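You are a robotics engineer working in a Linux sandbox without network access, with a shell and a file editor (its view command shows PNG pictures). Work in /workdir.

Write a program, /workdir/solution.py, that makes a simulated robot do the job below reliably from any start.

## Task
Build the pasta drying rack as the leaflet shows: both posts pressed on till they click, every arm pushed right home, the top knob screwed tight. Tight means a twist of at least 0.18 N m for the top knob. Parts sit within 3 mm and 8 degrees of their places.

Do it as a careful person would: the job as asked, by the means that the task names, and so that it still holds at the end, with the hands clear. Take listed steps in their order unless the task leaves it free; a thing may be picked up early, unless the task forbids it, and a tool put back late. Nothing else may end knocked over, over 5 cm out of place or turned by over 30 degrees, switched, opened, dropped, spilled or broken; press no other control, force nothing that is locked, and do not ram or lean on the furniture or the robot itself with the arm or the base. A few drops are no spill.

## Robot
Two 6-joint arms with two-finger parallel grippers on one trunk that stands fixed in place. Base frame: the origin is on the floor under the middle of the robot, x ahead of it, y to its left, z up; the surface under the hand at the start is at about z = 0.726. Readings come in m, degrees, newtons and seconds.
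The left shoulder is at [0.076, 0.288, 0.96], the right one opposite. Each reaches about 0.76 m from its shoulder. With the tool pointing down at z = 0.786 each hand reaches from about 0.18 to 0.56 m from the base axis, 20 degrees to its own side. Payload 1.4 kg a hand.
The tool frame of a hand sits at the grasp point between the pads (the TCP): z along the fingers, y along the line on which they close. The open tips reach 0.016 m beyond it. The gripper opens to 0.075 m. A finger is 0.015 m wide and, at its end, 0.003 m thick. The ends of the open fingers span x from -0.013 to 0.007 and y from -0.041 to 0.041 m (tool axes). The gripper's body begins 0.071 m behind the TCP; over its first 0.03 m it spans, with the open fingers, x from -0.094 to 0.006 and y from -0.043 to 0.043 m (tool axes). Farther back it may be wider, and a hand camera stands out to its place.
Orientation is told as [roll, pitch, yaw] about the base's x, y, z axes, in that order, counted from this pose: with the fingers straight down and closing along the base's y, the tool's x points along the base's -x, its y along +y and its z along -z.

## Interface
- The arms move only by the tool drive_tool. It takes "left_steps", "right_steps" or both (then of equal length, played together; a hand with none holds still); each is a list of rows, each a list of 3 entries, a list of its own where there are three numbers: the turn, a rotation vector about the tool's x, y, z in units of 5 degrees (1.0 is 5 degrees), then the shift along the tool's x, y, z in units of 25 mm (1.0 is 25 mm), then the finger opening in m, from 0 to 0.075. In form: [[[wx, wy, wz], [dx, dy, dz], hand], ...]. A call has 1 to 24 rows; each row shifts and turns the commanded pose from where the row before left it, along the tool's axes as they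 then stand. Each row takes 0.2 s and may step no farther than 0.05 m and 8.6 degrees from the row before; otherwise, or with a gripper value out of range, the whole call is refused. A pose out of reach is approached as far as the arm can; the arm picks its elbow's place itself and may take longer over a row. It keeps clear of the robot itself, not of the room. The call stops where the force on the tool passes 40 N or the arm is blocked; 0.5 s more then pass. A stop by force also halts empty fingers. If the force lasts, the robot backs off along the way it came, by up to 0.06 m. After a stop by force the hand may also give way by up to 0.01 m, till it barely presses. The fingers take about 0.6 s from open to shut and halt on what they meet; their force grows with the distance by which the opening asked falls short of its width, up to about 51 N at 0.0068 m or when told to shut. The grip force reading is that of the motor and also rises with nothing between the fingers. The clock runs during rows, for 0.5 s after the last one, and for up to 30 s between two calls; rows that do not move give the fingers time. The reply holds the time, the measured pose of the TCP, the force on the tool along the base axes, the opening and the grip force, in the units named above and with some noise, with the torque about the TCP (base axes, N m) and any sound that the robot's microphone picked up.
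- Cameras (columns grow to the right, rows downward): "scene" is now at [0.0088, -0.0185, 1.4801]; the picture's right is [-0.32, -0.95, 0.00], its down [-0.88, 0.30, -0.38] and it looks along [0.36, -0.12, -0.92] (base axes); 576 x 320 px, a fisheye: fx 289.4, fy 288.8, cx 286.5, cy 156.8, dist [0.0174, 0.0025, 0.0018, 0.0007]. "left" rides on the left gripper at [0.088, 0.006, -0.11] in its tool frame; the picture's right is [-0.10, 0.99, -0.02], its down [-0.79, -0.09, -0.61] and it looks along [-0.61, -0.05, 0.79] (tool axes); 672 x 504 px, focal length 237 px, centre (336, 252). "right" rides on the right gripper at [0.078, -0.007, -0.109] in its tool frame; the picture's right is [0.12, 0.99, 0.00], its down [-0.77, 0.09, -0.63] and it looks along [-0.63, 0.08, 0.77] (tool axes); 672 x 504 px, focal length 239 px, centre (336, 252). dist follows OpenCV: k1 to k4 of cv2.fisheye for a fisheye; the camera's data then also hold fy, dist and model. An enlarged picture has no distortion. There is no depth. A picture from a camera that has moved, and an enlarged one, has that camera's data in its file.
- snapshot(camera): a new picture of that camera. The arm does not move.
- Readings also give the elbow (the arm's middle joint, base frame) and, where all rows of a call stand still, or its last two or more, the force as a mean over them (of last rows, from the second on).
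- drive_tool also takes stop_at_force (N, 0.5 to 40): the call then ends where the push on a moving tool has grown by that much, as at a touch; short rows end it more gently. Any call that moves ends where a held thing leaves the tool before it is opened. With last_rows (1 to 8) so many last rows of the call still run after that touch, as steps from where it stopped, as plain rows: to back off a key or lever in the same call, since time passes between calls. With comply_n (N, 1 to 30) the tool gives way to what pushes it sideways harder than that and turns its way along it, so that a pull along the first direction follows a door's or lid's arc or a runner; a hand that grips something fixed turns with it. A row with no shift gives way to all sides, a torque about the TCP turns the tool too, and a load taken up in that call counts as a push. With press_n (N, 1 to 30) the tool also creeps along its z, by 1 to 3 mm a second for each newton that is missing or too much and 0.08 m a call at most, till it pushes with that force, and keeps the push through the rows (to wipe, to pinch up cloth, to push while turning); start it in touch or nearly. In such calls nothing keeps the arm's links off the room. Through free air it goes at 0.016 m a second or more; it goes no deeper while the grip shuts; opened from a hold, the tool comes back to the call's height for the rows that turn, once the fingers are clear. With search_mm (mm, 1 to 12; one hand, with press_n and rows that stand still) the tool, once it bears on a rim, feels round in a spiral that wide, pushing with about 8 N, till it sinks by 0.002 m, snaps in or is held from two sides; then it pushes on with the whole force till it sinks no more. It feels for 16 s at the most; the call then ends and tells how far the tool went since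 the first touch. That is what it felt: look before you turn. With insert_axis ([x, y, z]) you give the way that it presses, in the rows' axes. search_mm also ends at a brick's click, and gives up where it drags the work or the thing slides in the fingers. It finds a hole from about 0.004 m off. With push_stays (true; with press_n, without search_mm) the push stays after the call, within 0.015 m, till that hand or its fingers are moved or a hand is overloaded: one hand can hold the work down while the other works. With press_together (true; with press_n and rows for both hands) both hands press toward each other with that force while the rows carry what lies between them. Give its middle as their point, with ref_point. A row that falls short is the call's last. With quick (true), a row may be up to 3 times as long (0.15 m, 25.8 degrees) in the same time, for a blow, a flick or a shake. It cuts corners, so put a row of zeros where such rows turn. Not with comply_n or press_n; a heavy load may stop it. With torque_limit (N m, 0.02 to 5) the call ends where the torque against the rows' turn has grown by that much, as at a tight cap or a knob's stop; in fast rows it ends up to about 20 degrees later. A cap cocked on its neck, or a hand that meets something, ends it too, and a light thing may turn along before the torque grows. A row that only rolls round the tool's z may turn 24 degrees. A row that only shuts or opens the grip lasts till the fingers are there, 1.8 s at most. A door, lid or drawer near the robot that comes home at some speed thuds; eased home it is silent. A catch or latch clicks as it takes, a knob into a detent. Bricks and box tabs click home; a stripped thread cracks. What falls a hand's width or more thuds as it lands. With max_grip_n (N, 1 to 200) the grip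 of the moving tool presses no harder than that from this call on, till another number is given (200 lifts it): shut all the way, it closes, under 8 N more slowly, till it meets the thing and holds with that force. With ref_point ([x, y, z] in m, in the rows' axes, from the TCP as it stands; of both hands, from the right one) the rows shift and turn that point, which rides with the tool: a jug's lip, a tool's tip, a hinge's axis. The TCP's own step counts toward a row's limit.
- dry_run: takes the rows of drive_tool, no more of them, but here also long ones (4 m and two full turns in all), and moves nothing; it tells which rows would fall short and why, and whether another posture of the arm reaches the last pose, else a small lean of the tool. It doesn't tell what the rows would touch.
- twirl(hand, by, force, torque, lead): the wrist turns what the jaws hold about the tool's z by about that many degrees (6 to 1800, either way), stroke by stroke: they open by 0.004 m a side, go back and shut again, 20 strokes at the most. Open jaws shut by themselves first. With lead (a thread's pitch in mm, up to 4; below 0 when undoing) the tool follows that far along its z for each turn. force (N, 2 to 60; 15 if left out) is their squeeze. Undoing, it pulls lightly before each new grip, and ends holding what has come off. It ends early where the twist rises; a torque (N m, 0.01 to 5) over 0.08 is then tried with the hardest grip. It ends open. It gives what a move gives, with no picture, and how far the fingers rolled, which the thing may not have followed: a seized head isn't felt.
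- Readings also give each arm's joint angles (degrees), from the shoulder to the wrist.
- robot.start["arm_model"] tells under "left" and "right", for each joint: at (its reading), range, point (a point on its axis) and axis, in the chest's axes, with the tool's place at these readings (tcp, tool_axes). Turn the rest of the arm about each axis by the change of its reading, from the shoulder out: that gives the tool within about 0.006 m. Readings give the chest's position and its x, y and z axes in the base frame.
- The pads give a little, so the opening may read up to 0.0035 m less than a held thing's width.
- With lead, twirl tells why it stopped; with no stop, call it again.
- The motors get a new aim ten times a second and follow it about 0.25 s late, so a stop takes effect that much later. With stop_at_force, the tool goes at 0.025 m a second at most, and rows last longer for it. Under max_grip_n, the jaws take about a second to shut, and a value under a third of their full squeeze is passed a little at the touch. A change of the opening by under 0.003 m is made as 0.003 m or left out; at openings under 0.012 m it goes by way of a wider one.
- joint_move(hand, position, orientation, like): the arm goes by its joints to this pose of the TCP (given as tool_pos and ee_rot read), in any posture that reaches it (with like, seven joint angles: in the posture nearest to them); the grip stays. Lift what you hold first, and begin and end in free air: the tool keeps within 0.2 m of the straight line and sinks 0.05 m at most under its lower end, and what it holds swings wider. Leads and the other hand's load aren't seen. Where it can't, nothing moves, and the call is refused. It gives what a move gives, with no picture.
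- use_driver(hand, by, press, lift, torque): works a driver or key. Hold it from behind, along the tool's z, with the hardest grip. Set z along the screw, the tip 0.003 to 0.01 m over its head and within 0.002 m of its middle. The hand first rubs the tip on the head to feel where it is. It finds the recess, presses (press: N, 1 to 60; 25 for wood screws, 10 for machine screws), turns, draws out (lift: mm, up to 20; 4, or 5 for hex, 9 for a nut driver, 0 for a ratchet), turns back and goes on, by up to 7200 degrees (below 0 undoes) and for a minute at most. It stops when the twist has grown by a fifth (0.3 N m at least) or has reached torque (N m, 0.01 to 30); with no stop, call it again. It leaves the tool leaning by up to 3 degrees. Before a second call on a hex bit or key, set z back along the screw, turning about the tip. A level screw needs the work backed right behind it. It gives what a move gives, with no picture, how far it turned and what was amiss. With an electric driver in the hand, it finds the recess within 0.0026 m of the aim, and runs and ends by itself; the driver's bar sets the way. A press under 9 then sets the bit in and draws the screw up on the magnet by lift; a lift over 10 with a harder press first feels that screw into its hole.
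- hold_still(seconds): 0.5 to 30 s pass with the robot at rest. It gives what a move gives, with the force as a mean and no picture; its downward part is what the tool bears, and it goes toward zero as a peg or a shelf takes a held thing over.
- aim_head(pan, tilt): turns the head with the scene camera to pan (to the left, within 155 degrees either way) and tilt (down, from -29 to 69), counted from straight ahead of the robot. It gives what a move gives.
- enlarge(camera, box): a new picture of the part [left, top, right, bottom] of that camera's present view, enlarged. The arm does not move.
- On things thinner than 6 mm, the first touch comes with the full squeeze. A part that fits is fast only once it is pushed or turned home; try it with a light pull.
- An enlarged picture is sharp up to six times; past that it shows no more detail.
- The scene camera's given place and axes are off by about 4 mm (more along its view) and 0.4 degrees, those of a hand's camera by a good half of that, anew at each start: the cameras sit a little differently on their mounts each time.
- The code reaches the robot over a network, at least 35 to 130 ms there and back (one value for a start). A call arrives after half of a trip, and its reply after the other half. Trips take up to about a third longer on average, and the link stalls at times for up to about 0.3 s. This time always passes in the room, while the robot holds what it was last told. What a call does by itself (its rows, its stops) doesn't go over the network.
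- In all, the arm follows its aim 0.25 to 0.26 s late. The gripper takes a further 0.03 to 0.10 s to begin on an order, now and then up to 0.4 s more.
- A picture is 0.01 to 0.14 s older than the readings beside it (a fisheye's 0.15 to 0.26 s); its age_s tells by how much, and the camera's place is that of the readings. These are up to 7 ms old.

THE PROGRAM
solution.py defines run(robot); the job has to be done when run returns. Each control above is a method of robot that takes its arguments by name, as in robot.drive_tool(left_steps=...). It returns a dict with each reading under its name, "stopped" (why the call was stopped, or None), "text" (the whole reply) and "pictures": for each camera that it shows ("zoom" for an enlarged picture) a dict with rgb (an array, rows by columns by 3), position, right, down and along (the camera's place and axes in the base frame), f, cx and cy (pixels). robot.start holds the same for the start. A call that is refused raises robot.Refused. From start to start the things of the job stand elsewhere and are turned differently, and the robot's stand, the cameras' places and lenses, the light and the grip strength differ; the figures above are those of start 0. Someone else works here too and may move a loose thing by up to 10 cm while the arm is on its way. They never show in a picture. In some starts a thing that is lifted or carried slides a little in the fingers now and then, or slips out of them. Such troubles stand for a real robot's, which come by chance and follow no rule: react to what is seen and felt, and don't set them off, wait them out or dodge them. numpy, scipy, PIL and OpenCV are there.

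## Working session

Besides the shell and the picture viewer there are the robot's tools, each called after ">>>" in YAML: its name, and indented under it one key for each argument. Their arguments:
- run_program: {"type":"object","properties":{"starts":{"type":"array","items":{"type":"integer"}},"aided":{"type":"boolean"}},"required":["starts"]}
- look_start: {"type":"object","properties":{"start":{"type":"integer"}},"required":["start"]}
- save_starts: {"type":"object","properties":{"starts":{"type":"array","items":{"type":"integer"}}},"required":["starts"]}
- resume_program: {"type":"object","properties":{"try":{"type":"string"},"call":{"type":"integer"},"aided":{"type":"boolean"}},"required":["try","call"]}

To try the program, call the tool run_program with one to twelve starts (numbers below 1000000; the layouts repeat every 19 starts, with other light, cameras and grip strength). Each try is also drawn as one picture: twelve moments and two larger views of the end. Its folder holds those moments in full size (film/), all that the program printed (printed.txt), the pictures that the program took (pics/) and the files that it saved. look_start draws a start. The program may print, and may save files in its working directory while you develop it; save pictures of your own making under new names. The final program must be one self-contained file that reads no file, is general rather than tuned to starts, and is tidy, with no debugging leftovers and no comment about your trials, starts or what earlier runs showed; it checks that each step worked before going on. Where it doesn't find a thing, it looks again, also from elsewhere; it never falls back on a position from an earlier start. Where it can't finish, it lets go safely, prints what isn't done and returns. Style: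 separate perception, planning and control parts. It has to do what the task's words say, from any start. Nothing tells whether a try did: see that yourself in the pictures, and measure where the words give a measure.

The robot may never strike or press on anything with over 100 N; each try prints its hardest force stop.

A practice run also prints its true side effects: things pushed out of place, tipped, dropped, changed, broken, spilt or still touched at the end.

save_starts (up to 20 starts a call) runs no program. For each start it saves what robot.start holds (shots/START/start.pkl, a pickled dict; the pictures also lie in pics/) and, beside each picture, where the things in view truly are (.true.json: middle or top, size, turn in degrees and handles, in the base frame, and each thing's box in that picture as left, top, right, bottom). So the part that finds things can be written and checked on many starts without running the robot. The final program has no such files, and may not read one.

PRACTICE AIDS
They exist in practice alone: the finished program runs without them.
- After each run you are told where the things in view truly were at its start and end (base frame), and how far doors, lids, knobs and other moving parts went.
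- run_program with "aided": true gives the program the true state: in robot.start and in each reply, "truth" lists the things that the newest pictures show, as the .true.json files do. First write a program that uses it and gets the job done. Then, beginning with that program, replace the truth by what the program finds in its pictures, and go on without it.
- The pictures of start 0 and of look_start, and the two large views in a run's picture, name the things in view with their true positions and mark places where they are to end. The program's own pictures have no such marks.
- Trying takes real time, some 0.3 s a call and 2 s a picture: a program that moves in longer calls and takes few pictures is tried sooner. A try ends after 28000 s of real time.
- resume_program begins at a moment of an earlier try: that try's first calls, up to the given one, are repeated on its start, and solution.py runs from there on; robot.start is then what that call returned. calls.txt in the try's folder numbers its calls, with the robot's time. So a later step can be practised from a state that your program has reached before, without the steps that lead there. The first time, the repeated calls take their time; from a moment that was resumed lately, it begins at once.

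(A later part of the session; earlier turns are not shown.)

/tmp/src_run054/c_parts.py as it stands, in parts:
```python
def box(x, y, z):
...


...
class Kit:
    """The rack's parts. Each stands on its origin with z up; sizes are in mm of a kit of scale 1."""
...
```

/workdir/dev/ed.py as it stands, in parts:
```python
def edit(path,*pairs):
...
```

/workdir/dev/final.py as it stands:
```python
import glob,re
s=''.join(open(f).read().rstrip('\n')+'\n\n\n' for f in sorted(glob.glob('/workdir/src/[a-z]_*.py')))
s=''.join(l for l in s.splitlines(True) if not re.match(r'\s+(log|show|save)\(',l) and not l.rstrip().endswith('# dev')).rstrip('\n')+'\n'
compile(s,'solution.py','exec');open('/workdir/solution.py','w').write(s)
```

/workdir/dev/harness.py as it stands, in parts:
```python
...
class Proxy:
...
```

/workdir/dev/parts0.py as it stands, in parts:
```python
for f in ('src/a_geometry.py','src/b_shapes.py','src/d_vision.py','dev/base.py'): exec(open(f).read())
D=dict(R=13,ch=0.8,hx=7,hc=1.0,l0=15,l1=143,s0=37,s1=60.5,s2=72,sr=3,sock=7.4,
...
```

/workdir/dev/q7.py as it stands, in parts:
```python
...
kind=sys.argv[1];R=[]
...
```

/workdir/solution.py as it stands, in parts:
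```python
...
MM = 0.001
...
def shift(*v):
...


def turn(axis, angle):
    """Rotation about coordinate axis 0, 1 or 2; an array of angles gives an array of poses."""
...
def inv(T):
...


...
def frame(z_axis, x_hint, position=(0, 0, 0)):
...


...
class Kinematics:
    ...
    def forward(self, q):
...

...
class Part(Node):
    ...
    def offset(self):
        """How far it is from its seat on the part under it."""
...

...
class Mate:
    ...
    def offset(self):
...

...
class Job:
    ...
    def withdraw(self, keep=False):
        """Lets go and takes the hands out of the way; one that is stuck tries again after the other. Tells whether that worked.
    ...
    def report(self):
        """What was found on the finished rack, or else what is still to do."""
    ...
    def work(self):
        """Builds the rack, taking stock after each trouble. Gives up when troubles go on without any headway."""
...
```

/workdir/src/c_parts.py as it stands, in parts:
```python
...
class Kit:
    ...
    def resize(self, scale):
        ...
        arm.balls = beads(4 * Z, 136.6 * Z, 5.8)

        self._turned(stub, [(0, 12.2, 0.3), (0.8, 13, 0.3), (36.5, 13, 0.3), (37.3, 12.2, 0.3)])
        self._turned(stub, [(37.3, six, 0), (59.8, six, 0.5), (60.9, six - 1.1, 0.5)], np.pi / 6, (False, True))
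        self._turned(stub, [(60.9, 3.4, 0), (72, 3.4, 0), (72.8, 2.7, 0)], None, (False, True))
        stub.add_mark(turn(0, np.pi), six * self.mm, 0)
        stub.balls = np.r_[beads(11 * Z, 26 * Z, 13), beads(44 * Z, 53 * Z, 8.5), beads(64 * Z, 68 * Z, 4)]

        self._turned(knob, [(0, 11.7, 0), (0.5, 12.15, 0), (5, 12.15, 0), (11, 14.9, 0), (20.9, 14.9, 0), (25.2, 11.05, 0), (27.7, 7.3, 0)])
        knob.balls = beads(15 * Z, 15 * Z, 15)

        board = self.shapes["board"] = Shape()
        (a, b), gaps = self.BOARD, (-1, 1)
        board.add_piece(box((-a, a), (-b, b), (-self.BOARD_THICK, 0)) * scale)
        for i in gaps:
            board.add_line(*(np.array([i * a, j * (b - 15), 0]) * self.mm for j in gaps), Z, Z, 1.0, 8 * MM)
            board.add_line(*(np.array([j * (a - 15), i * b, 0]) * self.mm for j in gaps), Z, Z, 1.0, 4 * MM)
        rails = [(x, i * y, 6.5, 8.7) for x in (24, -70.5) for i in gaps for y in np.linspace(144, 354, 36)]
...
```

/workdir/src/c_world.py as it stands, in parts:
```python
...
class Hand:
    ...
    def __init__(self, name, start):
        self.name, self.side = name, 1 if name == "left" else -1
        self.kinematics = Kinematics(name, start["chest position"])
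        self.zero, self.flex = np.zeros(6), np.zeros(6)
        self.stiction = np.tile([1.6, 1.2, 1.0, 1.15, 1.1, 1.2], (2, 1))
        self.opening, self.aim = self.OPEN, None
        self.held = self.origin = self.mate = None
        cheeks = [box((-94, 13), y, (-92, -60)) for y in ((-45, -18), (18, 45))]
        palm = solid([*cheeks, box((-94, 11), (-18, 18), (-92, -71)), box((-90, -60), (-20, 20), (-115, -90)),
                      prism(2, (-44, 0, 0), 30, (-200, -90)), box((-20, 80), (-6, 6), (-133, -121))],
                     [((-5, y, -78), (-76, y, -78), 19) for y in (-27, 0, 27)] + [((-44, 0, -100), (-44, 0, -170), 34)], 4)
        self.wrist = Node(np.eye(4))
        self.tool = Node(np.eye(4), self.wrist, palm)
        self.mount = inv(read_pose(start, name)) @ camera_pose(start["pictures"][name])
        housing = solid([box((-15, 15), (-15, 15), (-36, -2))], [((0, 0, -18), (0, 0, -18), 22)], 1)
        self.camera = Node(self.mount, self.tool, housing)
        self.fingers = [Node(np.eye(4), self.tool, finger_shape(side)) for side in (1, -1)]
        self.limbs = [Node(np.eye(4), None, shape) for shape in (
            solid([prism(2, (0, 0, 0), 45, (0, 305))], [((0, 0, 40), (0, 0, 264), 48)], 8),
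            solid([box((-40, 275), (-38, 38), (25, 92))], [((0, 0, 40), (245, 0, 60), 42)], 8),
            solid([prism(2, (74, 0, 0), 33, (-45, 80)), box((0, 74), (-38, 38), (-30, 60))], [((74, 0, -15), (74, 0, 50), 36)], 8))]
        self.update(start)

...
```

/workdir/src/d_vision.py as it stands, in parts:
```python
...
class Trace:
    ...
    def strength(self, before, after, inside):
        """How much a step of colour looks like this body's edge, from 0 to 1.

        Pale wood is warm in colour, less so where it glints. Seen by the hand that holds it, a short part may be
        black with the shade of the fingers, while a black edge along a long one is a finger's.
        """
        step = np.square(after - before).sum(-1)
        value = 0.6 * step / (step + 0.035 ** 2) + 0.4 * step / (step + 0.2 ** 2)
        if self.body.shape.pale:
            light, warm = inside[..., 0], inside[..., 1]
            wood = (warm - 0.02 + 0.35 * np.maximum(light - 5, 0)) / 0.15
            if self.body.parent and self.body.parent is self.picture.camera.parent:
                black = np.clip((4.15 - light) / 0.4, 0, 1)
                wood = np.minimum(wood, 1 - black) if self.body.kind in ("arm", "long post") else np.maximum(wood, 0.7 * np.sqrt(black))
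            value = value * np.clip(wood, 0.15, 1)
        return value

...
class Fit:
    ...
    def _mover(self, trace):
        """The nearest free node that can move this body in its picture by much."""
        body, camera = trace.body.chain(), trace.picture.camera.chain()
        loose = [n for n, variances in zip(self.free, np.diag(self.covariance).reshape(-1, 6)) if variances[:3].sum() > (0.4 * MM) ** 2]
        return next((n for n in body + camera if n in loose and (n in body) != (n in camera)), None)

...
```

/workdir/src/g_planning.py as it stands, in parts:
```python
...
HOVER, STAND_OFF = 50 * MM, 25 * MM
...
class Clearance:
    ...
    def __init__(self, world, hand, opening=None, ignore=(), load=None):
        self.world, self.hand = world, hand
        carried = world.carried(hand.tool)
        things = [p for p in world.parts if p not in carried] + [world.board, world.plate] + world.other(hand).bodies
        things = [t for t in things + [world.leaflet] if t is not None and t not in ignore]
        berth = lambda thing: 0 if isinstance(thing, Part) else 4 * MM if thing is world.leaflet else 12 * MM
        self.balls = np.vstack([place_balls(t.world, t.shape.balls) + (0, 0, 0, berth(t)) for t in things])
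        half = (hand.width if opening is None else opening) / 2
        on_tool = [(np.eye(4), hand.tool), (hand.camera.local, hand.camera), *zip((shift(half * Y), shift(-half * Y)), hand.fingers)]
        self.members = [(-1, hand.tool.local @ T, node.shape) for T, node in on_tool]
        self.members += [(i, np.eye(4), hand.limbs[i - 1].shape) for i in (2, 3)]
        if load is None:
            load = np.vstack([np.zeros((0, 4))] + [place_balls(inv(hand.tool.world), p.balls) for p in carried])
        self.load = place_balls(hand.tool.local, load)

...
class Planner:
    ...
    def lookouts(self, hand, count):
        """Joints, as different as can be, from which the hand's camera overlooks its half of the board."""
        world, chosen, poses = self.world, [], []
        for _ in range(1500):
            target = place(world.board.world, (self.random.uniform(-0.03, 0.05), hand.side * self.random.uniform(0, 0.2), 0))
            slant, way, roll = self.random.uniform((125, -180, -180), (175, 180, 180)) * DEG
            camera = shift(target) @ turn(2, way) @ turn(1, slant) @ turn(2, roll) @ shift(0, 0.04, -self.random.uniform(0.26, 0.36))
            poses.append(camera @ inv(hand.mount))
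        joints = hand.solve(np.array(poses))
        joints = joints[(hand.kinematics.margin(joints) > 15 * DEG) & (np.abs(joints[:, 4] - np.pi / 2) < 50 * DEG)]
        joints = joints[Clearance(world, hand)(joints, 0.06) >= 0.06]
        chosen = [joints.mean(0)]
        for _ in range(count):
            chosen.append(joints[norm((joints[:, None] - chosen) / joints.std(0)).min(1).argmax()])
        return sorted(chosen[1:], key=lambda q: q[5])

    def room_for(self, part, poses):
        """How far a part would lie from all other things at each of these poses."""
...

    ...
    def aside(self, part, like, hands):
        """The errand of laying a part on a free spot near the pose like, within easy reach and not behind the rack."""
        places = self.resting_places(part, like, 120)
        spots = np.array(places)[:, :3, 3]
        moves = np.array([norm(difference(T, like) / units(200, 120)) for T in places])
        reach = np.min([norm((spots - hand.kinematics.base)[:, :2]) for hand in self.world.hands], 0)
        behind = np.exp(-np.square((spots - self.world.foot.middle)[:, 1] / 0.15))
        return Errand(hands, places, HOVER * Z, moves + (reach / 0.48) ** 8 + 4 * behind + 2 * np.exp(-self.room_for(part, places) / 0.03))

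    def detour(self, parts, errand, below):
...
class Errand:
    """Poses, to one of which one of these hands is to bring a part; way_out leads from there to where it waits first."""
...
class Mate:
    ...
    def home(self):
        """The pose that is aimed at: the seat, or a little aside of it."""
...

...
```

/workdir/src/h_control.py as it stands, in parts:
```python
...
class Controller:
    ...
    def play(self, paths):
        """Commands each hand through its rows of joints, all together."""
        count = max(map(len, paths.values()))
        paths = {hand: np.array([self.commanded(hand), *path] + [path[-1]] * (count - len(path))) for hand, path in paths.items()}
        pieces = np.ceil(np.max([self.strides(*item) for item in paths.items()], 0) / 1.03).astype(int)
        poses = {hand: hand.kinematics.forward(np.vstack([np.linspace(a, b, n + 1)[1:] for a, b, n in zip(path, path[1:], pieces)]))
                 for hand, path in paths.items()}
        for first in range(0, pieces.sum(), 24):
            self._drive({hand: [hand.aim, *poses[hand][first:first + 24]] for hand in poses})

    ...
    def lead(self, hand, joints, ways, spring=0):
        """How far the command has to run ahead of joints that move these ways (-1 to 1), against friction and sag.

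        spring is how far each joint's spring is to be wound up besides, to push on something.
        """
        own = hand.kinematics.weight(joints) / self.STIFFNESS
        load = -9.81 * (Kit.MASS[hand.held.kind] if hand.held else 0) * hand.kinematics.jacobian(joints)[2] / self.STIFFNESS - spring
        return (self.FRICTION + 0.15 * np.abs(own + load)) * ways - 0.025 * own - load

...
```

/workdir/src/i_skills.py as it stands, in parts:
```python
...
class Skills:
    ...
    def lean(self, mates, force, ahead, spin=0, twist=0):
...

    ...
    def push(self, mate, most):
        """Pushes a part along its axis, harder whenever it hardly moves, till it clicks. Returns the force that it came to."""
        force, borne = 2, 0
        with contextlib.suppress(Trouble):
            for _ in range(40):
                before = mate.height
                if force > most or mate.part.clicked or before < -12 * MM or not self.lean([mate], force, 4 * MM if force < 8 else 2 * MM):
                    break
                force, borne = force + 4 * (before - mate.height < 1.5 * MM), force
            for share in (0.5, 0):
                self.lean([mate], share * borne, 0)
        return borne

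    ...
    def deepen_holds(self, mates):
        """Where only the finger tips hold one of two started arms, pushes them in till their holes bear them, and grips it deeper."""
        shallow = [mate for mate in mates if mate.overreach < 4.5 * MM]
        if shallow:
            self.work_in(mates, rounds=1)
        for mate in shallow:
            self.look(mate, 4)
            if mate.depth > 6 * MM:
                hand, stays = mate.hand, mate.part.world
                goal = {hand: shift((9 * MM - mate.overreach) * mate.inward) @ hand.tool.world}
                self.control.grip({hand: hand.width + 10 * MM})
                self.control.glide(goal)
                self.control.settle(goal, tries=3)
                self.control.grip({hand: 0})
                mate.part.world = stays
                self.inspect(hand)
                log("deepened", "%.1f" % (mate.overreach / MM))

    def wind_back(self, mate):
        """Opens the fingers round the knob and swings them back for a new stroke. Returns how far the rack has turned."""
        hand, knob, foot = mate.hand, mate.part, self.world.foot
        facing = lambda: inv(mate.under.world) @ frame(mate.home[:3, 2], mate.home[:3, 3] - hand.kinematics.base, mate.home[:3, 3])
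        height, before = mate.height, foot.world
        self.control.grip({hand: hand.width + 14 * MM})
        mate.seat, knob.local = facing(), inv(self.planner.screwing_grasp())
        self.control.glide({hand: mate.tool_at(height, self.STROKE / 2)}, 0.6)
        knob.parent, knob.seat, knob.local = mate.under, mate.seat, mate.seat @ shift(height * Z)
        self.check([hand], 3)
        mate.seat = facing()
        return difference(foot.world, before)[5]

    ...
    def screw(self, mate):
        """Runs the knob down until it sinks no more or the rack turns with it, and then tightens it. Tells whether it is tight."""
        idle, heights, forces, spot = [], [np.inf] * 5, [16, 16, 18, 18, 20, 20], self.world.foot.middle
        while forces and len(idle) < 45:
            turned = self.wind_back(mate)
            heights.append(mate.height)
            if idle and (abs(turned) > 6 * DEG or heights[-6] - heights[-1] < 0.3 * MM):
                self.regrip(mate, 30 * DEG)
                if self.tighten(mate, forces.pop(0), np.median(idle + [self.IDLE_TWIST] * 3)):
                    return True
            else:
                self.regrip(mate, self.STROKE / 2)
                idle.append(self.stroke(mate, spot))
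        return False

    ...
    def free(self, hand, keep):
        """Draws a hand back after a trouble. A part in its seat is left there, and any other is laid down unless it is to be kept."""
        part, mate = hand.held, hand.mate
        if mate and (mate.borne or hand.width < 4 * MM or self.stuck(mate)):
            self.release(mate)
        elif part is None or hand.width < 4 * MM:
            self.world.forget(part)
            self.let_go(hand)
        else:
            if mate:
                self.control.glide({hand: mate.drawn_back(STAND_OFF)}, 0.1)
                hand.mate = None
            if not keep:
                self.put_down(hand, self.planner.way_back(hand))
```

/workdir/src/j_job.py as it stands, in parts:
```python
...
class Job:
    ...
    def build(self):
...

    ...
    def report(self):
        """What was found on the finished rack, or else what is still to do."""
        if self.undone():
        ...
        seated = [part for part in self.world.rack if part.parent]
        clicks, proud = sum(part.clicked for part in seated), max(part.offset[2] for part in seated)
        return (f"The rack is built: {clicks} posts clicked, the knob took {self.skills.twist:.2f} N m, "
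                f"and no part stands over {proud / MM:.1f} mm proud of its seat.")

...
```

```bash
cd /workdir && python - <<'E'
exec(open('dev/ed.py').read())
edit('src/c_parts.py','(11, 14.9, 0), (20.9, 14.9, 0), (25.2','(11, 14.9, 0), (20.9, 14.9, 0),\n                            (25.2')
edit('src/c_world.py','box((0, 74), (-38, 38), (-30, 60))], [((74','box((0, 74), (-38, 38), (-30, 60))],\n                  [((74')
edit('src/d_vision.py','''                black = np.clip((4.15 - light) / 0.4, 0, 1)
                wood = np.minimum(wood, 1 - black) if self.body.kind in ("arm", "long post") else np.maximum''','''                black, long = np.clip((4.15 - light) / 0.4, 0, 1), self.body.kind in ("arm", "long post")
                wood = np.minimum(wood, 1 - black) if long else np.maximum''',
'''        loose = [n for n, variances in zip(self.free, np.diag(self.covariance).reshape(-1, 6)) if variances[:3].sum() > (0.4 * MM) ** 2]
''','''        variances = np.diag(self.covariance).reshape(-1, 6)[:, :3].sum(1)
        loose = [n for n, variance in zip(self.free, variances) if variance > (0.4 * MM) ** 2]
''')
edit('src/g_planning.py','(hand.camera.local, hand.camera), *zip(','(hand.camera.local, hand.camera),\n                   *zip(',
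'''            camera = shift(target) @ turn(2, way) @ turn(1, slant) @ turn(2, roll) @ shift(0, 0.04, -self.random.uniform(0.26, 0.36))
''','''            distance = self.random.uniform(0.26, 0.36)
            camera = shift(target) @ turn(2, way) @ turn(1, slant) @ turn(2, roll) @ shift(0, 0.04, -distance)
''','        world, chosen, poses = self.world, [], []\n','        world, poses = self.world, []\n',
'''        return Errand(hands, places, HOVER * Z, moves + (reach / 0.48) ** 8 + 4 * behind + 2 * np.exp(-self.room_for(part, places) / 0.03))
''','''        crowded = np.exp(-self.room_for(part, places) / 0.03)
        return Errand(hands, places, HOVER * Z, moves + (reach / 0.48) ** 8 + 4 * behind + 2 * crowded)
''')
edit('src/h_control.py','''        poses = {hand: hand.kinematics.forward(np.vstack([np.linspace(a, b, n + 1)[1:] for a, b, n in zip(path, path[1:], pieces)]))
                 for hand, path in paths.items()}
''','''        divided = lambda path: np.vstack([np.linspace(a, b, n + 1)[1:] for a, b, n in zip(path, path[1:], pieces)])
        poses = {hand: hand.kinematics.forward(divided(path)) for hand, path in paths.items()}
''','''        load = -9.81 * (Kit.MASS[hand.held.kind] if hand.held else 0) * hand''','''        mass = Kit.MASS[hand.held.kind] if hand.held else 0
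        load = -9.81 * mass * hand''')
edit('src/i_skills.py','''                before = mate.height
                if force > most or mate.part.clicked or before < -12 * MM or not self.lean([mate], force, 4 * MM if force < 8 else 2 * MM):
''','''                before, ahead = mate.height, 4 * MM if force < 8 else 2 * MM
                if force > most or mate.part.clicked or before < -12 * MM or not self.lean([mate], force, ahead):
''','Where only the finger tips hold one of two started arms, pushes them in till their holes bear them, and grips it deeper.',
'Where only the finger tips hold a started arm, pushes the pair in till the holes bear it, and grips deeper.',
'''        facing = lambda: inv(mate.under.world) @ frame(mate.home[:3, 2], mate.home[:3, 3] - hand.kinematics.base, mate.home[:3, 3])
''','''        facing = lambda T: inv(mate.under.world) @ frame(T[:3, 2], T[:3, 3] - hand.kinematics.base, T[:3, 3])
''','facing()','facing(mate.home)',
'Runs the knob down until it sinks no more or the rack turns with it, and then tightens it. Tells whether it is tight.',
'Runs the knob down till it sinks no more or the rack turns along, then tightens it. Tells whether it is tight.',
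'Draws a hand back after a trouble. A part in its seat is left there, and any other is laid down unless it is to be kept.',
'Draws a hand back after a trouble. A part in its seat stays there; any other is laid down unless it is kept.')
E
python dev/final.py; python - <<'E'
import ast,re,builtins,symtable
s=open('/workdir/solution.py').read();t=ast.parse(s)
names=[n.name for n in ast.walk(t) if isinstance(n,(ast.FunctionDef,ast.ClassDef))]
used={n.id for n in ast.walk(t) if isinstance(n,ast.Name) and isinstance(n.ctx,ast.Load)}|{n.attr for n in ast.walk(t) if isinstance(n,ast.Attribute) and isinstance(n.ctx,ast.Load)}
print('unused defs',[n for n in names if n not in used and not n.startswith('__')])
print('stored attrs never read',{n.attr for n in ast.walk(t) if isinstance(n,ast.Attribute) and isinstance(n.ctx,ast.Store)}-used)
print('names never read',{n.id for n in ast.walk(t) if isinstance(n,ast.Name) and isinstance(n.ctx,ast.Store)}-used)
for f in ast.walk(t):
    if isinstance(f,ast.FunctionDef):
        st={n.id for n in ast.walk(f) if isinstance(n,ast.Name) and isinstance(n.ctx,ast.Store)}|{a.arg for a in f.args.args}
        ld={n.id for n in ast.walk(f) if isinstance(n,ast.Name) and isinstance(n.ctx,ast.Load)}
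        u=st-ld-{'_','self'}
        if u: print(f.name,u)
g={};exec(s,g)
def walk(tb):
    for y in tb.get_symbols():
        if y.is_global() and y.is_referenced() and y.get_name() not in g and not hasattr(builtins,y.get_name()): print('undefined',tb.get_name(),y.get_name())
    for c in tb.get_children(): walk(c)
walk(symtable.symtable(s,'s','exec'))
E
python dev/mock.py dev/u.py 2>&1 | tail -3; cat > dev/u2.py <<'E'
def run(robot):
    Proxy(robot);job=load('054_start248/pair17')
    job.work();job.withdraw();print(job.report());print(load('054_start248/end').report())
E
timeout 400 python dev/mock.py dev/u2.py 2>&1 | tail -12; grep -A12 Traceback /tmp/mock/dev.txt | head -30
```

```text
unused defs []
stored attrs never read set()
names never read {'_'}
undefined top kind
undefined top style
undefined top self
#478 undone: 1 x hub, 6 x arm, 1 x short post, 1 x knob
Setback: the left hand can't reach along its line.
Setback: the left hand can't get there.
Setback: the knob doesn't go home.
Setback: a part of the rack can't be reached.
Setback: a part of the rack can't be reached.
Setback: a part of the rack can't be reached.
Setback: a part of the rack can't be reached.
Not done, still to be fitted: 1 x knob.
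The rack is built: 17 posts clicked, the knob took 0.00 N m, and no part stands over 1.1 mm proud of its seat.
```

```bash
cd /workdir && python - <<'E'
exec(open('dev/ed.py').read())
edit('src/j_job.py','''        clicks, proud = sum(part.clicked for part in seated), max(part.offset[2] for part in seated)
''','''        clicks = sum(part.clicked for part in seated if part.kind.endswith("post"))
        proud = max(part.offset[2] for part in seated)
''')
E
python dev/final.py && rm -rf /tmp/src_run055 && cp -r src /tmp/src_run055 && cp solution.py /tmp/solution_run055.py && tail -50 solution.py
```

```text
                    self.skills.free(hand, keep and hand.held is not None and hand.held.kind == "arm")
                    self.skills.rest(hand)
                    busy.remove(hand)
        return not busy

    def recover(self, keep):
        """Gets the hands clear and finds out how things stand."""
        self.planner.failed += self.skills.latest
        self.skills.latest = []
        self.eyes.find_rack(self.eyes.tiles())
        if not self.withdraw(keep):
            raise Trouble("a hand can't be got clear")
        self.eyes.resurvey()
        self.search()

    def undone(self):
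        counts = {kind: count - sum(p.kind == kind and p.home for p in self.world.parts) for kind, count in Kit.COUNT.items()}
        return ", ".join(f"{count} x {kind}" for kind, count in counts.items() if count and kind != "foot")

    def report(self):
        """What was found on the finished rack, or else what is still to do."""
        if self.undone():
            return f"Not done, still to be fitted: {self.undone()}."
        seated = [part for part in self.world.rack if part.parent]
        clicks = sum(part.clicked for part in seated if part.kind.endswith("post"))
        proud = max(part.offset[2] for part in seated)
        return (f"The rack is built: {clicks} posts clicked, the knob took {self.skills.twist:.2f} N m, "
                f"and no part stands over {proud / MM:.1f} mm proud of its seat.")

    def work(self):
        """Builds the rack, taking stock after each trouble. Gives up when troubles go on without any headway."""
        setbacks, before = 0, None
        while setbacks < 7:
            try:
                if self.site is None:
                    self.prepare()
                elif setbacks:
                    self.recover(setbacks == 1)
                self.build()
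                return
            except Exception as trouble:
                print(f"Setback: {trouble}.")
                setbacks, before = 1 + setbacks * (self.undone() == before), self.undone()


def run(robot):
    job = Job(robot)
    job.work()
    job.withdraw()
    print(job.report())
```

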